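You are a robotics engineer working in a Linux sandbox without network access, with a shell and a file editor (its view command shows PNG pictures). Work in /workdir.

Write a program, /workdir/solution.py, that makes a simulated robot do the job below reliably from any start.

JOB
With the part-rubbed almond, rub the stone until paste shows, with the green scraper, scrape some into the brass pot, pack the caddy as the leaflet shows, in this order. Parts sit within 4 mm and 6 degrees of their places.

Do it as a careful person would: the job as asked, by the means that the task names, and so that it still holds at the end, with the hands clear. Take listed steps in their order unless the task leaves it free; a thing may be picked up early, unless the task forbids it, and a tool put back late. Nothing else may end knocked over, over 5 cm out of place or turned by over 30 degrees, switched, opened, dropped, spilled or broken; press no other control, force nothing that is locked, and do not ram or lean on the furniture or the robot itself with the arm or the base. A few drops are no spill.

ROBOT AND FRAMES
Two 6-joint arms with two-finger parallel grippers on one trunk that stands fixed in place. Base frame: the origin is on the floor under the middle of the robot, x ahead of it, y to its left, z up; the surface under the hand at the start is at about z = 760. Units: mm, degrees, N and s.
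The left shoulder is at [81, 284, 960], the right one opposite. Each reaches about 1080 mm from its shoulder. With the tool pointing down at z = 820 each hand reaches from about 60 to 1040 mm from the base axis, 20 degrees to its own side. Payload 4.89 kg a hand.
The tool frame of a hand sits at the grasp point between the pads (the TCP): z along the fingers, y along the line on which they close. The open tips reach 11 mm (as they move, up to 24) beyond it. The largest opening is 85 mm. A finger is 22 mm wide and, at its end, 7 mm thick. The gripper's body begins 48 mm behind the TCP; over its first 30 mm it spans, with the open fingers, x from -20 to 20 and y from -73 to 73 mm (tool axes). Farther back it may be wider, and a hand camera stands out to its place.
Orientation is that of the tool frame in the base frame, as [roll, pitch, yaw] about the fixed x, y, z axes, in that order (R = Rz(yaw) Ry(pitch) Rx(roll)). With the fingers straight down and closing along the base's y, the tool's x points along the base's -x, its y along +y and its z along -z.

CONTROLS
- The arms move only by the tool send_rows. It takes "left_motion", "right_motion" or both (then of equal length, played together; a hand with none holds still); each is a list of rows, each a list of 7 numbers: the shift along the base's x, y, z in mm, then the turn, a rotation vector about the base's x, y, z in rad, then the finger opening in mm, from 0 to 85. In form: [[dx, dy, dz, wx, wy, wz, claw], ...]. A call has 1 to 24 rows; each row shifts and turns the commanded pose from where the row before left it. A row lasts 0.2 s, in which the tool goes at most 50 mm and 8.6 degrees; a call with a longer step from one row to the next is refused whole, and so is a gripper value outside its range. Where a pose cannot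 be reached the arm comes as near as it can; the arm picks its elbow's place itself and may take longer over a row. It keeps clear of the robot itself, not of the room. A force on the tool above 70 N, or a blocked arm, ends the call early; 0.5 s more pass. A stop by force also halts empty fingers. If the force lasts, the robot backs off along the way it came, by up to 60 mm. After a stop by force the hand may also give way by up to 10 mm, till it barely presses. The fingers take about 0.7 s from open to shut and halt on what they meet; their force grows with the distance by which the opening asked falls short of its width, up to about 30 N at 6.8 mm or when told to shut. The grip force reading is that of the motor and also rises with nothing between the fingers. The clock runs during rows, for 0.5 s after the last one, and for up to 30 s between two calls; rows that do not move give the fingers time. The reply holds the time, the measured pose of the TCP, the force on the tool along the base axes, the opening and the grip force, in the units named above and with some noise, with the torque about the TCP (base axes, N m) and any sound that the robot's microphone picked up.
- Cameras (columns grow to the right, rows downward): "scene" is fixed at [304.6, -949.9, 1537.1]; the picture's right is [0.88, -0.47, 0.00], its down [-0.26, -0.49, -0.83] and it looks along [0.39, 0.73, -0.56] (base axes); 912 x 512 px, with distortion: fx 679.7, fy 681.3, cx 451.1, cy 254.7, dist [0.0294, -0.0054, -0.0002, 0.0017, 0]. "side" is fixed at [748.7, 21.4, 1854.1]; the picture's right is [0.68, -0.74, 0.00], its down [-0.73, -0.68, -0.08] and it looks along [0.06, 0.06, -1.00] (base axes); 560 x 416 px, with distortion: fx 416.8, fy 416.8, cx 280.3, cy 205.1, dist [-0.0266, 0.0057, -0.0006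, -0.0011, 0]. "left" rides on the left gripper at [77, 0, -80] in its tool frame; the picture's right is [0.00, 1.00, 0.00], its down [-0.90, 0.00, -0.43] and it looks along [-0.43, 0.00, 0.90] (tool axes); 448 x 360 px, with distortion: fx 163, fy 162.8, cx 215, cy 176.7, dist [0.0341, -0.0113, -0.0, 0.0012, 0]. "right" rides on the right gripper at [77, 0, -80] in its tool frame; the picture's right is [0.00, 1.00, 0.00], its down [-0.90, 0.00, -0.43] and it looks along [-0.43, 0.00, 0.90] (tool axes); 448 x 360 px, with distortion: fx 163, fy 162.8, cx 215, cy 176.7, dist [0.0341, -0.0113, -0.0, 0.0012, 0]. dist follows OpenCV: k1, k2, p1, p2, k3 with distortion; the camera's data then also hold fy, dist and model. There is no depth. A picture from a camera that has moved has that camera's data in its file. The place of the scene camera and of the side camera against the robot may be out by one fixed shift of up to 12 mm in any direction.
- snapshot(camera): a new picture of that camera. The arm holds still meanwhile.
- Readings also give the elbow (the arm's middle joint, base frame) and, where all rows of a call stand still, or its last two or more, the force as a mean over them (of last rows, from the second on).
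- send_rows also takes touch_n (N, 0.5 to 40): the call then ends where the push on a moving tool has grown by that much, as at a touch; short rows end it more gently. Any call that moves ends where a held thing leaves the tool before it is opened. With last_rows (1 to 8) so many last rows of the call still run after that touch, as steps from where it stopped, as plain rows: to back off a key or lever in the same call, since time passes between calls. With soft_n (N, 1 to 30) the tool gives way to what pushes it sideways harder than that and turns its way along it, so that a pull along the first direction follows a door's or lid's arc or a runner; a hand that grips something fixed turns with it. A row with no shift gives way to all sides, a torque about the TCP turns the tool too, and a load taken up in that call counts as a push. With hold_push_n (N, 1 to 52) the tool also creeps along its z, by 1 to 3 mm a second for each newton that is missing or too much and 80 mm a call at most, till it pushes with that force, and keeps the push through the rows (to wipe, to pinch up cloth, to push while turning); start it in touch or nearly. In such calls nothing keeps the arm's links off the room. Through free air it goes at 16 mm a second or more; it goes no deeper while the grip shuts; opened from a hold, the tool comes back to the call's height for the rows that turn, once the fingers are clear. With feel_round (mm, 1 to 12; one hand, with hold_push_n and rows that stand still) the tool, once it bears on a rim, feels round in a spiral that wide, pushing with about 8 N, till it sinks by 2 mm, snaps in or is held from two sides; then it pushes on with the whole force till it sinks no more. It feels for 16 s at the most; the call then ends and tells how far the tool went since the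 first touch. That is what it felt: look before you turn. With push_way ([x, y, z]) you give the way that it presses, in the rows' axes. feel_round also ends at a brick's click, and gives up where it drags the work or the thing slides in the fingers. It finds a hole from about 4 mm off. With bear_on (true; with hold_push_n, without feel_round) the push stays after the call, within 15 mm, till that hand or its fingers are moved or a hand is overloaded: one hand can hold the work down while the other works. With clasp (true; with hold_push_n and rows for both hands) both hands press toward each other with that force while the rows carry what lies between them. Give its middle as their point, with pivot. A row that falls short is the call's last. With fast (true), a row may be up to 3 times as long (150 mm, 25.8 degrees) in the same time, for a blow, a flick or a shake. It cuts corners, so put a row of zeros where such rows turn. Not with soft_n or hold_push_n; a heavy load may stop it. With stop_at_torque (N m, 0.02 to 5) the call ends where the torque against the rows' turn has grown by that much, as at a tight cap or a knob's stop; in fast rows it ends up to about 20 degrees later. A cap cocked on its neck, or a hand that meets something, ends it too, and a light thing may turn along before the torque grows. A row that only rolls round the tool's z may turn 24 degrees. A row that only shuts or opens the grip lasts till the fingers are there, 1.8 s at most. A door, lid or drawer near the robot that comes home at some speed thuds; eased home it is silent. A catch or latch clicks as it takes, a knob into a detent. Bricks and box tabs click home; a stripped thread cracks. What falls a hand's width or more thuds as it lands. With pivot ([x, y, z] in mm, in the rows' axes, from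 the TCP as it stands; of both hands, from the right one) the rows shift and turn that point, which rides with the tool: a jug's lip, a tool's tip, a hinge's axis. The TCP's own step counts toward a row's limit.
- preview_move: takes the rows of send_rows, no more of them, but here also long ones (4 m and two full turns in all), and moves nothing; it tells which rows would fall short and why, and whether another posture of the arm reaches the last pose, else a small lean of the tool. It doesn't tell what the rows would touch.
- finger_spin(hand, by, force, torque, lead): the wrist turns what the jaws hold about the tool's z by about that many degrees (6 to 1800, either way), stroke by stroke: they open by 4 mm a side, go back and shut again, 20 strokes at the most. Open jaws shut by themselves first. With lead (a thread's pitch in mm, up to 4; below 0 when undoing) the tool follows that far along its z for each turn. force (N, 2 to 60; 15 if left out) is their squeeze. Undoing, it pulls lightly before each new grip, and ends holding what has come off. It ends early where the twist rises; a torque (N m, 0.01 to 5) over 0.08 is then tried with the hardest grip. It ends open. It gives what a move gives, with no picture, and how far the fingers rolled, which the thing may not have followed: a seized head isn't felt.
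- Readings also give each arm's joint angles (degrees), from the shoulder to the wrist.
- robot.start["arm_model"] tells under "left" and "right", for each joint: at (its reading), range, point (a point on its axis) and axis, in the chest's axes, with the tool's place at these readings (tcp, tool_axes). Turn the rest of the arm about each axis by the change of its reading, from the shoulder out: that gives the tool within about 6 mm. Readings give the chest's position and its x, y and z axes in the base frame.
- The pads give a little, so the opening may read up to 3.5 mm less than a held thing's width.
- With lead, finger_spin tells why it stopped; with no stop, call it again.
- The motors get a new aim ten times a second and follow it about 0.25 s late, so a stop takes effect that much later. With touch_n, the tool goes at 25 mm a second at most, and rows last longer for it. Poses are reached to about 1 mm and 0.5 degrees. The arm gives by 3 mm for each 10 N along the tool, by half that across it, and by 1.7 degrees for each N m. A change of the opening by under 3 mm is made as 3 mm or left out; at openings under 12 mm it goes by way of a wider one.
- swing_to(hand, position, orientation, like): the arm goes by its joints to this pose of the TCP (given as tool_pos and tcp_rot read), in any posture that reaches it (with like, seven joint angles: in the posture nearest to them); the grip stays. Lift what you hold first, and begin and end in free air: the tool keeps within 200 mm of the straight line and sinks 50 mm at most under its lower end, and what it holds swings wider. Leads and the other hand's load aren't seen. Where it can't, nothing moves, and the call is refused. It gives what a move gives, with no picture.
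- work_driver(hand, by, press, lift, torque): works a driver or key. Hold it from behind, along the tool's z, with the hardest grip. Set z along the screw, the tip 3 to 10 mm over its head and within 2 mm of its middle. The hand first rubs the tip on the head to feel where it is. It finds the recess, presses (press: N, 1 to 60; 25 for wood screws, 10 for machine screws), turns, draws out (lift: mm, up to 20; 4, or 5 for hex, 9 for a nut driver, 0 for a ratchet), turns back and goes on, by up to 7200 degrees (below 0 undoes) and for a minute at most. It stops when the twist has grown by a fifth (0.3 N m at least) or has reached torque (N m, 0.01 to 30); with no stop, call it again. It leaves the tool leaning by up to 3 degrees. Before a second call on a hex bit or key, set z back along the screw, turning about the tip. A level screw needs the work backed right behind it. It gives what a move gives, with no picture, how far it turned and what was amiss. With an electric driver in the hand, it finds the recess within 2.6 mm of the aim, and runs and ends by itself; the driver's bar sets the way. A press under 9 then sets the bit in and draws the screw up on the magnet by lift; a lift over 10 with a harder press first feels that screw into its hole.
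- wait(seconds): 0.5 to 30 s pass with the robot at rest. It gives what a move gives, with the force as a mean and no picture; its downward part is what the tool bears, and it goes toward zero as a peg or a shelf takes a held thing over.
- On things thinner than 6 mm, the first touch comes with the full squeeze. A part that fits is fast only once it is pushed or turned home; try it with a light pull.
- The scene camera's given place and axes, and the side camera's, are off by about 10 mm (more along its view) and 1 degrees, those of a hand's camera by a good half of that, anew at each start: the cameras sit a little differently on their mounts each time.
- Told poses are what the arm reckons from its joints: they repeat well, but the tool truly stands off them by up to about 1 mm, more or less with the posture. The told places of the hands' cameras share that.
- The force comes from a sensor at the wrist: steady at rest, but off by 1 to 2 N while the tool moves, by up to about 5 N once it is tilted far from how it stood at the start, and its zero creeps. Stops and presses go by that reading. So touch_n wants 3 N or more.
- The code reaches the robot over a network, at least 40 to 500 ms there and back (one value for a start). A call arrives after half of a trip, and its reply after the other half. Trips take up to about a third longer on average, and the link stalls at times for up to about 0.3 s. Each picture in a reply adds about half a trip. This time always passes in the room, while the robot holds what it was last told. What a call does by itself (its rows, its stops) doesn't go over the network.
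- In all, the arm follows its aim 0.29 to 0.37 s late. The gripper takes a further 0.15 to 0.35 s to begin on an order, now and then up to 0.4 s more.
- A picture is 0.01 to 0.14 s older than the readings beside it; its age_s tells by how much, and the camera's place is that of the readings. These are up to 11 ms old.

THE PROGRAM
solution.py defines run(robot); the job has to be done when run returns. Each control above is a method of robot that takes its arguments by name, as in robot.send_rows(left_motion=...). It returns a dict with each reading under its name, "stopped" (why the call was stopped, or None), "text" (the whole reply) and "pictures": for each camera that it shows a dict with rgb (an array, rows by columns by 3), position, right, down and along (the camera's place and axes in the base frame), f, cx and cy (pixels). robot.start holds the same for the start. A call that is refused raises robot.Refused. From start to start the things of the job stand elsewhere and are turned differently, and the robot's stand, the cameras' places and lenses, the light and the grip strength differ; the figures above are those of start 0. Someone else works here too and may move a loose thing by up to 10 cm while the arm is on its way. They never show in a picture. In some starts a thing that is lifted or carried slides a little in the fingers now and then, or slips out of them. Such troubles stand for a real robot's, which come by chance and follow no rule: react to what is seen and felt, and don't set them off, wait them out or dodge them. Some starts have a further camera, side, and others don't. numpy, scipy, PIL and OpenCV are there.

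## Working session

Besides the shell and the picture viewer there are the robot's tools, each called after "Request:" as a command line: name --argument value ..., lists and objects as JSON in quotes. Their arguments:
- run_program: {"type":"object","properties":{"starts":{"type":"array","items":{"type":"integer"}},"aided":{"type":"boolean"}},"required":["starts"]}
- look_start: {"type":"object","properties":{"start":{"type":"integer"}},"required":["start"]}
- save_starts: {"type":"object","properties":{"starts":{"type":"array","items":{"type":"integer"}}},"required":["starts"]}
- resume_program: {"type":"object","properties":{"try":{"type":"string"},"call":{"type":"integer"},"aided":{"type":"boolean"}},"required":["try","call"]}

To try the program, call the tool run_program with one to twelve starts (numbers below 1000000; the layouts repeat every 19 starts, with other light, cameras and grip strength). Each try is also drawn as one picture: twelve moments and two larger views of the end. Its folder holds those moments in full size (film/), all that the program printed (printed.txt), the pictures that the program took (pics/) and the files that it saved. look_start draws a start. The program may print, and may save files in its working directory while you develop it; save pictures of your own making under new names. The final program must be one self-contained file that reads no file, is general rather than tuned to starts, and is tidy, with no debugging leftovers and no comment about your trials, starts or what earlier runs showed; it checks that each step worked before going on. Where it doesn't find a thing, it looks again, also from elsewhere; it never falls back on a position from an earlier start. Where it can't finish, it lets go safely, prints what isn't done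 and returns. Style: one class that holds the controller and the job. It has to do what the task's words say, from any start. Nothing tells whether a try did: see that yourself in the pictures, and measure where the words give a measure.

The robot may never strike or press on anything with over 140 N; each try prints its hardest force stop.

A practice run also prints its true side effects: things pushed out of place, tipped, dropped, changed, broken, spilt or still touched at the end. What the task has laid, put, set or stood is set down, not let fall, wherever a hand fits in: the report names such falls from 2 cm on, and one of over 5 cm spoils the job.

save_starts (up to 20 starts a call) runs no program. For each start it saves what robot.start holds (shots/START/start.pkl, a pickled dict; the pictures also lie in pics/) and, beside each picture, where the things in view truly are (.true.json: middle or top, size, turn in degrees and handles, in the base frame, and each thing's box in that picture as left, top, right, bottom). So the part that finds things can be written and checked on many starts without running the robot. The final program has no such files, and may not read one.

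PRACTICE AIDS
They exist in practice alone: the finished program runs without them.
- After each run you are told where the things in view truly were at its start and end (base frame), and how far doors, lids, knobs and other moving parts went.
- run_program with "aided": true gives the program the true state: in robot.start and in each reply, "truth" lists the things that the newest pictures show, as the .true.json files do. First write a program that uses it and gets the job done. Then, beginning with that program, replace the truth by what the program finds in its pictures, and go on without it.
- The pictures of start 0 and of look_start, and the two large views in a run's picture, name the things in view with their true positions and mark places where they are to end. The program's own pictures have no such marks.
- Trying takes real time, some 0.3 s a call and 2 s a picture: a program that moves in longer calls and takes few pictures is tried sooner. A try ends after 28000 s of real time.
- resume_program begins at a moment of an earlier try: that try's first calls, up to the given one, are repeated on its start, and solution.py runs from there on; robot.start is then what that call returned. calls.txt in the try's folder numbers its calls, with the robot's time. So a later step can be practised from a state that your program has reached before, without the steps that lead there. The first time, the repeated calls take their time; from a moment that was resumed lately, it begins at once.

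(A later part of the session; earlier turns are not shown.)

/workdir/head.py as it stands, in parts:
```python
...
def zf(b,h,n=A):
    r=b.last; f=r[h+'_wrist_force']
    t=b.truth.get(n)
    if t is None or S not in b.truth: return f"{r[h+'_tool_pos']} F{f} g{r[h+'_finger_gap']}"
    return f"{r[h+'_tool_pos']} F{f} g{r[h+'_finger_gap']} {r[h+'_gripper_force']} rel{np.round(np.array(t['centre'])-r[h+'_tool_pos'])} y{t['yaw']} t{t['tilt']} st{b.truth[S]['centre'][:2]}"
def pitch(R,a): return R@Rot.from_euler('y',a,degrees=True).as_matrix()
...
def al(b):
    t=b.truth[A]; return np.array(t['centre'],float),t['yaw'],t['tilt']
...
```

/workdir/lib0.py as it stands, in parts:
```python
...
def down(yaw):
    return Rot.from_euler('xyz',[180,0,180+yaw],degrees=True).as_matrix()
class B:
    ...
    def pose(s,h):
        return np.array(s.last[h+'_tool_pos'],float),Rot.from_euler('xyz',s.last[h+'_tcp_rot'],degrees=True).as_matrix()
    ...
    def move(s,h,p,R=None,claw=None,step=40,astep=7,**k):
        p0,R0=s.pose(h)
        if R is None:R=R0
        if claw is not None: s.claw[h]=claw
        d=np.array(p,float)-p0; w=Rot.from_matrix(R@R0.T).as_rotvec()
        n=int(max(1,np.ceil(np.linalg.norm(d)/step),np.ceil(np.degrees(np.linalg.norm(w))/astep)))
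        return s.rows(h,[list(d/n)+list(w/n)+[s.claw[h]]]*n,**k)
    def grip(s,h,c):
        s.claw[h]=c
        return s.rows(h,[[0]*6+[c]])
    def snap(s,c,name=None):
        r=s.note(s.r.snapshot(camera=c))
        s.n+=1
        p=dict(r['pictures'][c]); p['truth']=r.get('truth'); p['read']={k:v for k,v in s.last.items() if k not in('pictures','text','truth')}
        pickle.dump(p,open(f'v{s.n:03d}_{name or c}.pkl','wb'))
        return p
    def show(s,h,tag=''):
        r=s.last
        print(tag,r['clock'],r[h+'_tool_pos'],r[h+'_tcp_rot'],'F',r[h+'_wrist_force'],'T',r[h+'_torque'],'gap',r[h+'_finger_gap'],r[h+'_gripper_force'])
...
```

Request:
run_program --starts '[17,12,10,15]' --aided true

```text
start 17: the program ran to its end; ended at 97 s after 27 calls; force stops 0; side effects: plate is still touched; stone is still touched; picture: runs/034_start17/film.png
truly, at the start (base frame, mm): part-rubbed almond middle [789.0, -202.0, 779.0], turned 149.0 degrees; rubbing stone middle [791.0, -188.0, 769.0], turned -89.0 degrees; green scraper middle [529.0, -42.0, 767.0], turned 14.0 degrees; brass pot middle [690.0, -403.0, 773.0], turned -92.0 degrees; teak caddy middle [582.0, -246.0, 769.0], turned -97.0 degrees; face-pack spatula middle [504.0, -569.0, 764.0], turned -110.0 degrees; sandalwood stick middle [592.0, 52.0, 768.0], turned 8.0 degrees; turmeric root middle [601.0, 101.0, 767.0], turned -5.0 degrees; nutmeg middle [579.0, 169.0, 769.0], turned -4.0 degrees; pot lid middle [584.0, -474.0, 773.0], turned -89.0 degrees; almond middle [713.0, 121.0, 764.0], turned 26.0 degrees; small steel bowl middle [720.0, -497.0, 775.0], turned -94.0 degrees; almond middle [737.0, 36.0, 768.0], turned 101.0 degrees; almond middle [699.0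, -26.0, 764.0], turned -54.0 degrees; wide steel bowl middle [753.0, 32.0, 776.0], turned -94.0 degrees; almond middle [757.0, 47.0, 768.0], turned 76.0 degrees
truly, at the end (base frame, mm): part-rubbed almond middle [770.0, -210.0, 781.0], turned 150.0 degrees; rubbing stone middle [782.0, -208.0, 769.0], turned -82.0 degrees; green scraper middle [529.0, -42.0, 767.0], turned 14.0 degrees; brass pot middle [690.0, -403.0, 773.0], turned -92.0 degrees; teak caddy middle [582.0, -246.0, 769.0], turned -97.0 degrees; face-pack spatula middle [504.0, -569.0, 764.0], turned -110.0 degrees; sandalwood stick middle [592.0, 52.0, 768.0], turned 8.0 degrees; turmeric root middle [601.0, 101.0, 767.0], turned -5.0 degrees; nutmeg middle [579.0, 169.0, 769.0], turned -4.0 degrees; pot lid middle [584.0, -474.0, 773.0], turned -89.0 degrees; fluted steel plate middle [771.0, -192.0, 771.0], turned -89.0 degrees; almond middle [699.0, -26.0, 764.0], turned -54.0 degrees; almond middle [752.0, 18.0, 768.0], turned -74.0 degrees; almond middle [737.0, 36.0, 768.0], turned 101.0 degrees; wide steel bowl middle [753.0, 32.0, 776.0], turned -94.0 degrees; almond middle [773.0, 30.0, 768.0], turned -89.0 degrees
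rim 10.4 [716.7, -118.0, 792.5] [-137.7, 0.3, -129.6] F [-1.4, 0.8, -1.3] T [-0.16, -0.24, 0.04] gap 14.0 0.0
pinch 12.1 [716.7, -117.9, 792.2] [-137.5, 0.2, -129.5] F [-1.3, 1.1, -1.3] T [-0.27, -0.31, 0.11] gap 6.2 32.9
    fluted steel [791.0, -181.0, 771.0] y-89.0 t0 [760.0, 782.0] | rubbing ston [792.0, -188.0, 769.0] y-89.0 t0 [762.0, 776.0]
    fluted steel [772.0, -191.0, 771.0] y-89.0 t0 [760.0, 783.0] | rubbing ston [772.0, -198.0, 769.0] y-89.0 t0 [762.0, 776.0] | part-rubbed  [770.0, -212.0, 779.0] y149.0 t0 [775.0, 783.0]
T ph 5.0 off 3 th 0 pre 0.2 | gap 10.5 tilt 19 rise 1.1 prot 2.5 gap 10.5 tilt 24
rub 24 prot 2.4 [774.1, -212.3, 801.7] F[-0.9, -0.4, 0.6] g10.1 33.9 rel[ -3.   1. -21.] y149.0 t27 st[774.0, -200.0] [771.0, -192.0, 771.0] 0
rub 12 prot 1.5 [773.6, -211.6, 800.8] F[-0.3, -0.4, -0.5] g10.1 33.9 rel[ -3.   1. -20.] y149.0 t34 st[778.0, -204.0] [771.0, -191.0, 771.0] 0
rub 12 prot 0.8 [774.0, -211.5, 800.1] F[-0.8, 0.1, -0.1] g10.1 33.3 rel[ -3.   0. -19.] y149.0 t33 st[782.0, -206.0] [771.0, -192.0, 771.0] 0
rub 12 prot 0.2 [773.9, -211.9, 799.5] F[-1.6, 0.7, 3.1] g10.1 33.4 rel[ -3.   1. -18.] y150.0 t33 st[782.0, -208.0] [771.0, -192.0, 771.0] 0
rub 12 prot 0.2 [773.5, -211.6, 799.5] F[-1.2, 0.3, 3.3] g10.1 33.8 rel[ -2.   1. -18.] y150.0 t33 st[782.0, -208.0] [771.0, -192.0, 771.0] 0
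rub 12 prot 0.1 [773.4, -211.3, 799.4] F[-0.8, 0.5, 3.0] g10.1 34.0 rel[ -3.   0. -18.] y150.0 t33 st[782.0, -208.0] [771.0, -192.0, 771.0] 0
rub 12 prot 0.0 [773.9, -211.2, 799.3] F[-1.8, 1.0, 5.3] g10.1 33.6 rel[ -3.   1. -18.] y150.0 t33 st[782.0, -208.0] [771.0, -192.0, 771.0] 0
rub 12 prot 0.0 [773.3, -211.1, 799.3] F[-2.5, 1.1, 6.0] g10.1 33.9 rel[ -3.   1. -18.] y150.0 t33 st[782.0, -208.0] [771.0, -192.0, 771.0] 0
rub 12 prot 0.0 [773.2, -210.8, 799.3] F[-1.8, 0.3, 6.4] g10.1 33.5 rel[ -3.   1. -18.] y150.0 t33 st[782.0, -208.0] [771.0, -192.0, 771.0] 0
rub 12 prot 0.0 [773.3, -211.4, 799.3] F[-1.8, 0.3, 6.3] g10.1 34.0 rel[ -3.   0. -18.] y150.0 t34 st[782.0, -208.0] [771.0, -192.0, 771.0] 0
rub 12 prot 0.0 [773.5, -211.1, 799.3] F[-1.6, 0.9, 6.2] g10.1 33.8 rel[ -4.   1. -18.] y150.0 t34 st[782.0, -208.0] [771.0, -192.0, 771.0] 0
rub 12 prot 0.0 [773.0, -210.8, 799.3] F[-1.8, 1.1, 6.5] g10.1 34.1 rel[ -3.   1. -18.] y150.0 t34 st[782.0, -208.0] [771.0, -192.0, 771.0] 0

start 12: the program ran to its end; ended at 92 s after 27 calls; force stops 0; side effects: plate is still touched; picture: runs/034_start12/film.png
truly, at the start (base frame, mm): part-rubbed almond middle [806.0, -218.0, 779.0], turned 145.0 degrees; rubbing stone middle [809.0, -204.0, 769.0], turned -93.0 degrees; green scraper middle [518.0, 16.0, 767.0], turned 95.0 degrees; brass pot middle [716.0, -367.0, 773.0], turned -85.0 degrees; teak caddy middle [561.0, -224.0, 769.0], turned -99.0 degrees; face-pack spatula middle [527.0, -519.0, 764.0], turned 95.0 degrees; sandalwood stick middle [608.0, 44.0, 768.0], turned 6.0 degrees; turmeric root middle [605.0, 128.0, 767.0], turned -15.0 degrees; nutmeg middle [582.0, 177.0, 769.0], turned 13.0 degrees; pot lid middle [620.0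, -447.0, 773.0], turned -91.0 degrees; almond middle [700.0, 4.0, 764.0], turned -52.0 degrees; almond middle [737.0, 67.0, 768.0], turned 103.0 degrees; almond middle [711.0, 151.0, 764.0], turned 28.0 degrees; small steel bowl middle [735.0, -466.0, 775.0], turned -92.0 degrees; wide steel bowl middle [753.0, 63.0, 776.0], turned -92.0 degrees; almond middle [752.0, 49.0, 768.0], turned -72.0 degrees
truly, at the end (base frame, mm): part-rubbed almond middle [790.0, -226.0, 781.0], turned 147.0 degrees; rubbing stone middle [788.0, -221.0, 769.0], turned -69.0 degrees; green scraper middle [518.0, 16.0, 767.0], turned 95.0 degrees; brass pot middle [716.0, -367.0, 773.0], turned -85.0 degrees; teak caddy middle [561.0, -224.0, 769.0], turned -99.0 degrees; face-pack spatula middle [527.0, -519.0, 764.0], turned 95.0 degrees; sandalwood stick middle [608.0, 44.0, 768.0], turned 6.0 degrees; turmeric root middle [605.0, 128.0, 767.0], turned -15.0 degrees; nutmeg middle [582.0, 177.0, 769.0], turned 13.0 degrees; pot lid middle [620.0, -447.0, 773.0], turned -91.0 degrees; fluted steel plate middle [791.0, -207.0, 771.0], turned -93.0 degrees; almond middle [700.0, 4.0, 764.0], turned -52.0 degrees; almond middle [752.0, 49.0, 768.0], turned -72.0 degrees; wide steel bowl middle [753.0, 63.0, 776.0], turned -92.0 degrees; almond middle [737.0, 67.0, 768.0], turned 103.0 degrees; almond middle [773.0, 62.0, 768.0], turned -87.0 degrees
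rim 9.2 [735.0, -134.4, 793.0] [-138.1, 0.3, -130.0] F [1.5, 2.7, 1.2] T [-0.22, 0.2, -0.31] gap 14.0 0.0
pinch 10.9 [735.0, -134.2, 792.7] [-137.5, 0.3, -130.0] F [1.8, 2.5, 0.9] T [-0.31, 0.12, -0.32] gap 5.6 43.0
    fluted steel [810.0, -197.0, 771.0] y-93.0 t0 [760.0, 782.0] | rubbing ston [810.0, -204.0, 769.0] y-93.0 t0 [762.0, 776.0]
    fluted steel [791.0, -206.0, 771.0] y-93.0 t0 [760.0, 782.0] | rubbing ston [791.0, -213.0, 769.0] y-92.0 t0 [763.0, 775.0] | part-rubbed  [788.0, -228.0, 779.0] y146.0 t0 [775.0, 783.0]
T ph 5.0 off 3 th 0 pre 0.0 | gap 10.4 tilt 20 rise 1.4 prot 3.2 gap 10.4 tilt 25
rub 24 prot 3.0 [791.2, -227.6, 802.5] F[-2.2, 0.2, 2.9] g10.4 44.8 rel[ -3.   2. -22.] y149.0 t27 st[792.0, -214.0] [791.0, -207.0, 771.0] 0
rub 12 prot 2.8 [791.1, -227.8, 802.3] F[-2.7, 0.2, 2.6] g10.0 44.9 rel[ -3.   1. -21.] y150.0 t30 st[795.0, -193.0] [791.0, -207.0, 771.0] 0
rub 12 prot 2.6 [790.9, -227.7, 802.1] F[-3.5, 1.1, 3.3] g10.0 44.7 rel[ -3.   2. -21.] y149.0 t30 st[804.0, -201.0] [791.0, -207.0, 771.0] 0
rub 12 prot 2.2 [791.8, -228.0, 801.7] F[-0.1, 0.2, -0.5] g10.0 45.2 rel[ -3.   2. -21.] y148.0 t30 st[806.0, -207.0] [791.0, -207.0, 771.0] 0
rub 12 prot 2.0 [791.2, -227.8, 801.5] F[-3.4, 0.9, 3.2] g10.0 44.7 rel[ -2.   1. -20.] y147.0 t31 st[807.0, -215.0] [791.0, -207.0, 771.0] 0
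rub 12 prot 1.8 [791.4, -227.7, 801.3] F[-2.4, 0.7, 2.6] g10.0 45.1 rel[ -1.   1. -20.] y147.0 t32 st[808.0, -218.0] [791.0, -207.0, 771.0] 0
rub 12 prot 1.5 [791.0, -227.3, 801.0] F[-2.1, 0.2, 2.9] g10.0 44.9 rel[ -2.   0. -20.] y147.0 t32 st[791.0, -223.0] [791.0, -207.0, 771.0] 0
rub 12 prot 1.5 [790.7, -227.1, 801.0] F[-4.2, 1.0, 5.7] g10.0 45.0 rel[ -2.   1. -20.] y147.0 t32 st[789.0, -223.0] [791.0, -207.0, 771.0] 0
rub 12 prot 1.5 [790.8, -226.9, 801.0] F[-3.6, 1.4, 5.0] g10.0 44.3 rel[ -2.   1. -20.] y147.0 t32 st[788.0, -222.0] [791.0, -207.0, 771.0] 0
rub 12 prot 1.4 [790.6, -226.7, 800.9] F[-4.4, 1.7, 7.4] g10.0 45.6 rel[ -2.   1. -20.] y147.0 t32 st[787.0, -222.0] [791.0, -207.0, 771.0] 0
rub 12 prot 1.4 [790.9, -227.1, 800.9] F[-4.2, 0.4, 5.6] g10.0 44.7 rel[ -2.   1. -20.] y147.0 t32 st[788.0, -222.0] [791.0, -207.0, 771.0] 0
rub 12 prot 1.3 [790.9, -226.8, 800.8] F[-4.9, 1.2, 7.3] g10.0 44.4 rel[ -2.   1. -20.] y147.0 t32 st[788.0, -221.0] [791.0, -207.0, 771.0] 0

start 10: the program ran to its end; ended at 86 s after 27 calls; force stops 0; side effects: plate is still touched; stone is still touched; picture: runs/034_start10/film.png
truly, at the start (base frame, mm): part-rubbed almond middle [846.0, -130.0, 779.0], turned 137.0 degrees; rubbing stone middle [851.0, -116.0, 769.0], turned -101.0 degrees; green scraper middle [667.0, 83.0, 767.0], turned -9.0 degrees; brass pot middle [816.0, -266.0, 773.0], turned -95.0 degrees; teak caddy middle [616.0, -126.0, 769.0], turned -111.0 degrees; face-pack spatula middle [676.0, -447.0, 764.0], turned 173.0 degrees; sandalwood stick middle [605.0, 152.0, 768.0], turned 31.0 degrees; turmeric root middle [657.0, 216.0, 767.0], turned -3.0 degrees; nutmeg middle [669.0, 285.0, 769.0], turned 5.0 degrees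; pot lid middle [664.0, -343.0, 773.0], turned -95.0 degrees; almond middle [768.0, 248.0, 764.0], turned 30.0 degrees; almond middle [763.0, 100.0, 764.0], turned -50.0 degrees; small steel bowl middle [816.0, -368.0, 775.0], turned -90.0 degrees; almond middle [798.0, 165.0, 768.0], turned 105.0 degrees; wide steel bowl middle [813.0, 162.0, 776.0], turned -90.0 degrees; almond middle [814.0, 147.0, 768.0], turned -70.0 degrees
truly, at the end (base frame, mm): part-rubbed almond middle [829.0, -137.0, 790.0], turned 138.0 degrees; rubbing stone middle [847.0, -125.0, 769.0], turned -92.0 degrees; green scraper middle [667.0, 83.0, 767.0], turned -9.0 degrees; brass pot middle [816.0, -266.0, 773.0], turned -95.0 degrees; teak caddy middle [616.0, -126.0, 769.0], turned -111.0 degrees; face-pack spatula middle [676.0, -447.0, 764.0], turned 173.0 degrees; sandalwood stick middle [605.0, 152.0, 768.0], turned 31.0 degrees; turmeric root middle [657.0, 216.0, 767.0], turned -3.0 degrees; nutmeg middle [669.0, 285.0, 769.0], turned 5.0 degrees; pot lid middle [664.0, -343.0, 773.0], turned -95.0 degrees; fluted steel plate middle [834.0, -118.0, 771.0], turned -100.0 degrees; almond middle [763.0, 100.0, 764.0], turned -50.0 degrees; almond middle [814.0, 147.0, 768.0], turned -70.0 degrees; almond middle [798.0, 165.0, 768.0], turned 105.0 degrees; wide steel bowl middle [813.0, 162.0, 776.0], turned -90.0 degrees; small steel bowl middle [816.0, -368.0, 775.0], turned -90.0 degrees
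rim 8.6 [778.3, -46.6, 792.4] [-137.7, -0.2, -130.1] F [-0.2, 1.2, -0.5] T [-0.16, -0.03, -0.08] gap 13.6 0.1
pinch 9.9 [778.2, -46.7, 792.4] [-137.4, -0.1, -130.1] F [-0.3, 0.7, -0.6] T [-0.25, -0.25, -0.09] gap 6.4 43.8
    fluted steel [853.0, -109.0, 771.0] y-101.0 t0 [760.0, 782.0] | rubbing ston [851.0, -116.0, 769.0] y-101.0 t0 [763.0, 775.0]
    fluted steel [834.0, -118.0, 771.0] y-100.0 t0 [760.0, 782.0] | rubbing ston [833.0, -125.0, 769.0] y-100.0 t0 [763.0, 775.0] | part-rubbed  [828.0, -138.0, 779.0] y138.0 t0 [775.0, 783.0]
T ph 5.0 off 3 th 0 pre 1.2 | gap 10.0 tilt 29 rise 1.1 prot 2.6 gap 10.0 tilt 33
rub 24 prot 2.6 [830.8, -138.6, 800.8] F[-2.8, 0.3, 3.5] g10.0 44.9 rel[ -3.   1. -20.] y139.0 t33 st[835.0, -126.0] [834.0, -118.0, 771.0] 0
rub 12 prot 2.4 [831.2, -138.7, 800.6] F[-0.8, 0.0, 0.5] g10.0 44.8 rel[ -3.   1. -20.] y139.0 t31 st[838.0, -126.0] [834.0, -118.0, 771.0] 0
rub 12 prot 1.6 [830.5, -138.5, 799.8] F[-2.9, 0.8, 3.3] g10.0 44.5 rel[ -2.   0. -19.] y140.0 t39 st[846.0, -127.0] [834.0, -118.0, 771.0] 0
rub 12 prot 0.8 [831.0, -138.5, 799.0] F[-0.7, 0.4, 0.0] g6.8 43.3 rel[ -2.   0. -12.] y138.0 t90 st[847.0, -125.0] [834.0, -118.0, 771.0] 0
rub 12 prot 0.4 [831.7, -139.0, 798.6] F[-0.8, -0.3, -0.6] g6.8 43.7 rel[ -3.   1. -12.] y138.0 t90 st[847.0, -125.0] [834.0, -118.0, 771.0] 0
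rub 12 prot 0.4 [831.6, -138.5, 798.6] F[-1.1, 0.6, 3.7] g6.8 43.3 rel[ -2.   0. -13.] y138.0 t90 st[847.0, -125.0] [834.0, -118.0, 771.0] 0
rub 12 prot 0.4 [831.1, -138.8, 798.6] F[-1.4, 0.7, 3.6] g6.8 43.3 rel[ -2.   1. -13.] y138.0 t90 st[847.0, -125.0] [834.0, -118.0, 771.0] 0
rub 12 prot 0.2 [830.8, -138.9, 798.4] F[-1.9, 0.3, 5.9] g6.8 43.6 rel[ -2.   1. -12.] y138.0 t90 st[847.0, -125.0] [834.0, -118.0, 771.0] 0
rub 12 prot 0.2 [831.5, -138.6, 798.4] F[-2.0, 0.5, 5.1] g6.8 43.5 rel[ -2.   1. -12.] y138.0 t90 st[847.0, -125.0] [834.0, -118.0, 771.0] 0
rub 12 prot 0.2 [831.1, -138.6, 798.4] F[-2.3, 1.0, 6.2] g6.8 43.7 rel[ -2.   1. -12.] y138.0 t90 st[847.0, -125.0] [834.0, -118.0, 771.0] 0
rub 12 prot 0.2 [831.1, -138.5, 798.4] F[-2.0, 0.7, 5.9] g6.8 44.1 rel[ -2.   0. -10.] y138.0 t90 st[847.0, -125.0] [834.0, -118.0, 771.0] 0
rub 12 prot 0.2 [831.1, -138.6, 798.4] F[-3.1, 0.0, 8.5] g6.8 44.3 rel[-3.  2. -8.] y138.0 t90 st[847.0, -125.0] [834.0, -118.0, 771.0] 0

start 15: the program ran to its end; ended at 99 s after 27 calls; force stops 0; side effects: plate is still touched; stone is still touched; picture: runs/034_start15/film.png
truly, at the start (base frame, mm): part-rubbed almond middle [853.0, -51.0, 779.0], turned 141.0 degrees; rubbing stone middle [857.0, -37.0, 769.0], turned -97.0 degrees; green scraper middle [602.0, 102.0, 767.0], turned -179.0 degrees; brass pot middle [791.0, -257.0, 773.0], turned -93.0 degrees; teak caddy middle [673.0, -91.0, 769.0], turned -93.0 degrees; face-pack spatula middle [603.0, -411.0, 764.0], turned -61.0 degrees; sandalwood stick middle [693.0, 171.0, 768.0], turned 13.0 degrees; turmeric root middle [692.0, 232.0, 767.0], turned -21.0 degrees; nutmeg middle [677.0, 284.0, 769.0], turned -14.0 degrees; pot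 lid middle [631.0, -293.0, 773.0], turned -86.0 degrees; almond middle [787.0, 278.0, 764.0], turned 27.0 degrees; hand mirror middle [838.0, 514.0, 766.0], turned -85.0 degrees; almond middle [831.0, 205.0, 768.0], turned 77.0 degrees; almond middle [812.0, 193.0, 768.0], turned 102.0 degrees; wide steel bowl middle [828.0, 189.0, 776.0], turned -93.0 degrees; almond middle [827.0, 175.0, 768.0], turned -73.0 degrees
truly, at the end (base frame, mm): part-rubbed almond middle [835.0, -59.0, 784.0], turned 142.0 degrees; rubbing stone middle [832.0, -27.0, 769.0], turned -95.0 degrees; green scraper middle [602.0, 102.0, 767.0], turned -179.0 degrees; brass pot middle [791.0, -257.0, 773.0], turned -93.0 degrees; teak caddy middle [673.0, -91.0, 769.0], turned -93.0 degrees; face-pack spatula middle [603.0, -411.0, 764.0], turned -61.0 degrees; sandalwood stick middle [693.0, 171.0, 768.0], turned 13.0 degrees; turmeric root middle [692.0, 232.0, 767.0], turned -21.0 degrees; nutmeg middle [677.0, 284.0, 769.0], turned -14.0 degrees; pot lid middle [631.0, -293.0, 773.0], turned -86.0 degrees; fluted steel plate middle [839.0, -40.0, 771.0], turned -97.0 degrees; almond middle [774.0, 130.0, 764.0], turned -53.0 degrees; almond middle [827.0, 175.0, 768.0], turned -73.0 degrees; almond middle [812.0, 193.0, 768.0], turned 102.0 degrees; wide steel bowl middle [828.0, 189.0, 776.0], turned -93.0 degrees; almond middle [848.0, 188.0, 768.0], turned -88.0 degrees
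rim 10.8 [783.8, 32.0, 792.3] [-137.9, 0.1, -130.0] F [1.7, 0.4, 0.6] T [-0.01, 0.25, -0.12] gap 14.0 0.1
pinch 12.6 [783.6, 31.9, 792.3] [-137.6, 0.2, -130.1] F [1.8, 0.0, 0.4] T [-0.11, 0.08, -0.2] gap 6.5 41.2
    fluted steel [858.0, -31.0, 771.0] y-97.0 t0 [760.0, 782.0] | rubbing ston [857.0, -38.0, 769.0] y-97.0 t0 [763.0, 775.0]
    fluted steel [839.0, -39.0, 771.0] y-96.0 t0 [760.0, 782.0] | rubbing ston [839.0, -46.0, 769.0] y-96.0 t0 [763.0, 775.0] | part-rubbed  [834.0, -60.0, 779.0] y142.0 t0 [775.0, 783.0]
T ph 5.0 off 3 th 0 pre 0.3 | gap 10.1 tilt 23 rise 1.0 prot 2.7 gap 10.1 tilt 28
rub 24 prot 2.6 [836.5, -60.0, 802.1] F[-2.0, 1.4, 4.0] g10.1 41.6 rel[ -2.   1. -21.] y144.0 t29 st[840.0, -47.0] [839.0, -40.0, 771.0] 0
rub 12 prot 2.6 [837.1, -60.5, 802.1] F[-0.7, -0.4, 0.8] g10.1 42.3 rel[ -2.   2. -21.] y143.0 t29 st[841.0, -47.0] [839.0, -39.0, 771.0] 0
rub 12 prot 2.3 [836.3, -59.9, 801.8] F[-1.8, 1.0, 3.8] g10.1 41.5 rel[ -2.   1. -22.] y143.0 t29 st[840.0, -50.0] [839.0, -40.0, 771.0] 0
rub 12 prot 1.4 [837.3, -60.2, 800.9] F[-0.2, -0.2, -0.4] g6.8 40.8 rel[ -2.   1. -19.] y142.0 t90 st[832.0, -27.0] [839.0, -40.0, 771.0] 0
rub 12 prot 0.4 [837.5, -60.4, 799.9] F[0.1, -0.4, -0.3] g6.8 41.0 rel[ -2.   1. -18.] y142.0 t90 st[832.0, -27.0] [839.0, -40.0, 771.0] 0
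rub 12 prot 0.3 [837.5, -60.2, 799.8] F[-0.5, -0.3, 2.1] g6.8 41.1 rel[ -2.   1. -18.] y142.0 t90 st[832.0, -27.0] [839.0, -40.0, 771.0] 0
rub 12 prot 0.2 [836.6, -59.8, 799.7] F[-0.6, -0.1, 3.8] g6.8 41.1 rel[ -2.   1. -16.] y142.0 t90 st[832.0, -27.0] [839.0, -40.0, 771.0] 0
rub 12 prot 0.1 [836.9, -59.5, 799.6] F[-1.0, 0.3, 5.4] g6.8 40.2 rel[ -2.   2. -16.] y142.0 t90 st[832.0, -27.0] [839.0, -40.0, 771.0] 0
rub 12 prot 0.2 [837.3, -59.9, 799.7] F[-0.4, -0.4, 5.9] g6.8 40.8 rel[ -2.   1. -16.] y142.0 t90 st[832.0, -27.0] [839.0, -40.0, 771.0] 0
rub 12 prot 0.2 [836.9, -59.6, 799.7] F[-0.9, -0.2, 6.1] g6.8 40.5 rel[ -2.   1. -16.] y142.0 t90 st[832.0, -27.0] [839.0, -40.0, 771.0] 0
rub 12 prot 0.2 [837.4, -59.6, 799.7] F[-1.0, 0.9, 5.8] g6.8 40.5 rel[ -2.   1. -16.] y142.0 t90 st[832.0, -27.0] [839.0, -40.0, 771.0] 0
rub 12 prot 0.1 [836.8, -59.5, 799.6] F[-1.4, -0.5, 6.3] g6.8 40.5 rel[ -2.   2. -16.] y142.0 t90 st[832.0, -27.0] [839.0, -40.0, 771.0] 0
```

```bash
cd /workdir; for r in 017 018; do echo "=== $r"; sed -n '/^def run/,$p' runs/${r}_start17/solution.py | head -22; grep -v "as much as was" runs/${r}_start17/printed.txt | cut -c1-150 | head -22; done
```

```text
=== 017
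def run(robot):
    b=B(robot); h='right'; T=b.truth
    st=np.array(T[S]['centre'])
    a=np.array(T[A]['centre']); yaw=(T[A]['yaw']+90)%180-90; R=down(yaw)
    b.move(h,[a[0],a[1],812],R,20)
    b.snap(h,'before')
    for F in [4,4,6,6,8,8,10,10]:
        a=np.array(T[A]['centre']); yaw=(T[A]['yaw']+90)%180-90; R=down(yaw)
        print('== F',F); b.t(A,S)
        if T[A]['tilt']>10: break
        b.move(h,[a[0],a[1],802],R,20)
        b.move(h,[a[0],a[1],795],R,touch_n=3,step=1); print('touch',zf(b,h))
        b.grip(h,0); print('closed',zf(b,h))
        c=st[:2]+[2,-6]; v=b.pose(h)[0][:2]-c; a0=np.arctan2(v[1],v[0]); rad=np.linalg.norm(v)
        for k in range(3):
            ang=a0+np.arange(17)*2*np.pi/8
            P=np.c_[np.cos(ang),np.sin(ang)]*16; P[0]=P[-1]=v
            b.rows(h,[list(d)+[0,0,0,0,0] for d in np.diff(P,axis=0)],hold_push_n=F); print('rub',zf(b,h))
        b.grip(h,20)
    p=b.pose(h)[0]
    b.move(h,[p[0],p[1],812]); b.snap(h,'after')
    b.move(h,[p[0]+25,p[1]-15,815]); b.snap(h,'after'); print(list(T))
== F 4
    part-rubbed  [789.0, -202.0, 779.0] y149.0 t0 [775.0, 783.0] | rubbing ston [791.0, -188.0, 769.0] y-89.0 t0 [763.0, 775.0]
touch z799.3 F0.5/0.4 g19.5 0.0 rel[ -0.   0. -20.] y149.0 t0
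closed z799.4 F0.8/0.3 g11.7 33.9 rel[ -1.  -1. -20.] y149.0 t1
rub z799.4 F3.3/1.6 g11.7 33.5 rel[ -1.  -1. -20.] y149.0 t1
rub z799.4 F3.8/0.7 g11.7 33.8 rel[ -0.  -0. -20.] y149.0 t1
rub z799.4 F3.0/1.6 g11.7 33.7 rel[ -1.  -1. -20.] y149.0 t1
== F 4
    part-rubbed  [789.0, -203.0, 779.0] y149.0 t0 [775.0, 782.0] | rubbing ston [791.0, -187.0, 769.0] y-89.0 t0 [762.0, 775.0]
touch z799.3 F0.3/0.3 g19.9 0.7 rel[ -1.  -1. -20.] y149.0 t0
closed z799.5 F0.2/0.2 g11.7 34.0 rel[ -1.   0. -20.] y150.0 t2
rub z799.3 F4.7/1.4 g11.7 33.6 rel[ -1.   0. -20.] y149.0 t2
rub z799.3 F3.0/1.4 g11.7 33.4 rel[ -1.   0. -20.] y149.0 t2
rub z799.3 F3.8/1.5 g11.7 33.6 rel[ -1.   0. -20.] y149.0 t2
== F 6
    part-rubbed  [789.0, -202.0, 779.0] y149.0 t0 [775.0, 782.0] | rubbing ston [791.0, -188.0, 769.0] y-88.0 t0 [762.0, 775.0]
touch z799.1 F0.4/0.4 g19.9 0.0 rel[  0.   0. -20.] y149.0 t0
closed z799.5 F0.8/0.1 g11.7 34.0 rel[ -1.   0. -20.] y148.0 t3
rub z799.3 F6.6/2.5 g11.3 33.8 rel[ -1.  -0. -20.] y147.0 t3
rub z799.3 F7.4/2.2 g11.3 34.0 rel[ -1.  -0. -20.] y147.0 t3
rub z799.3 F7.6/3.0 g11.3 33.8 rel[ -0.  -0. -20.] y146.0 t2
== F 6
=== 018
def run(robot):
    b=B(robot); h='right'; T=b.truth
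    st=np.array(T[S]['centre'])
    a=np.array(T[A]['centre']); yaw=(T[A]['yaw']+90)%180-90; R=down(yaw)
    b.move(h,[a[0],a[1],812],R,20)
    b.move(h,[a[0],a[1],802],R,20)
    b.move(h,[a[0],a[1],795],R,touch_n=3,step=1); print('touch',zf(b,h))
    b.grip(h,0); print('closed',zf(b,h))
    pts=[]
    for i,v in enumerate(range(-40,41,10)):
        w=np.sqrt(44**2-v*v); s=1 if i%2 else -1
        pts+=[st[:2]+[s*w,v],st[:2]+[-s*w,v]]
    path(b,h,pts,hold_push_n=5); print('raster',zf(b,h)); b.t(S)
    pts=[]
    for i in range(10): pts+=[st[:2]+[40,-5],st[:2]+[-40,-5]]
    path(b,h,pts,step=40,hold_push_n=5); print('strokes',zf(b,h)); b.t(S)
    path(b,h,[st[:2]+[0,-38]],hold_push_n=3)
    b.grip(h,20)
    p=b.pose(h)[0]
    b.move(h,[p[0],p[1],815])
    b.move(h,[st[0]+25,st[1]-15,815]); b.snap(h,'after'); print(list(T))
    g=np.array(T[G]['centre']); gy=T[G]['yaw']; u=np.array([np.cos(np.radians(gy)),np.sin(np.radians(gy)),0])
touch [789.3, -202.1, 799.2] F[0.0, -0.5, 0.6] g19.9 0.2 rel[ -0.   0. -20.] y149.0 t0
closed [789.4, -202.2, 799.3] F[-0.3, -0.2, 0.5] g11.7 33.6 rel[ -0.   0. -20.] y149.0 t1
raster [808.4, -147.8, 799.2] F[-1.5, -0.2, 4.3] g11.7 33.6 rel[ -0.  -0. -20.] y149.0 t2
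    rubbing ston [791.0, -187.0, 769.0] y-89.0 t0 [762.0, 775.0]
strokes [751.4, -193.4, 799.4] F[1.3, -0.8, 3.3] g11.7 34.0 rel[ -1.   0. -20.] y148.0 t2
    rubbing ston [791.0, -187.0, 769.0] y-89.0 t0 [762.0, 775.0]
['part-rubbed almond', 'rubbing stone', 'green scraper', 'brass pot', 'teak caddy', 'face-pack spatula', 'sandalwood stick', 'turmeric root', 'nutmeg'
scr [524.4, -43.0, 786.5] F[0.3, -0.1, 0.4] g14.0 34.0 rel[  5.   1. -20.] y14.0 t0
[-64.70528224  -0.14254499  26.        ]
lift [524.0, -43.1, 880.0] F[-0.5, 0.3, -0.6] g14.0 34.1 rel[  5.   1. -19.] y14.0 t1
tilt [717.6, -188.1, 868.2] F[-0.1, -0.2, -1.0] g14.0 34.0 rel[ -7.  -1. -19.] y0.0 t34
touch [717.9, -188.0, 833.7] F[-1.0, 0.0, 1.2] g14.0 34.1 rel[ -7.   0. -19.] y0.0 t35
push [788.0, -188.0, 833.6] F[-2.5, 0.2, 2.9] g14.0 33.6 rel[ -7.  -1. -19.] y0.0 t35
    rubbing ston [796.0, -187.0, 769.0] y-89.0 t0 [762.0, 775.0]
touch [718.4, -197.7, 833.8] F[-0.6, 0.0, 0.7] g14.0 33.6 rel[ -7.  -0. -19.] y0.0 t35
push [788.5, -197.8, 833.7] F[-3.1, -0.3, 3.6] g14.0 34.2 rel[ -8.  -0. -19.] y0.0 t35
    rubbing ston [799.0, -187.0, 769.0] y-88.0 t0 [762.0, 775.0]
touch [717.7, -175.5, 833.4] F[-0.5, -0.3, 0.1] g14.0 33.5 rel[ -7.  -0. -18.] y0.0 t35
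push [787.2, -175.7, 833.3] F[-1.5, 0.4, 2.6] g14.0 33.8 rel[ -7.  -0. -18.] y0.0 t34
    rubbing ston [799.0, -187.0, 769.0] y-88.0 t0 [762.0, 775.0]
['part-rubbed almond', 'rubbing stone', 'green scraper', 'brass pot', 'teak caddy', 'face-pack spatula', 'sandalwood stick', 'turmeric root', 'nutmeg'
over [679.5, -403.2, 888.6] F[-0.5, -0.6, -1.0] g14.0 33.6 rel[-14.  -1. -15.] y0.0 t55
```

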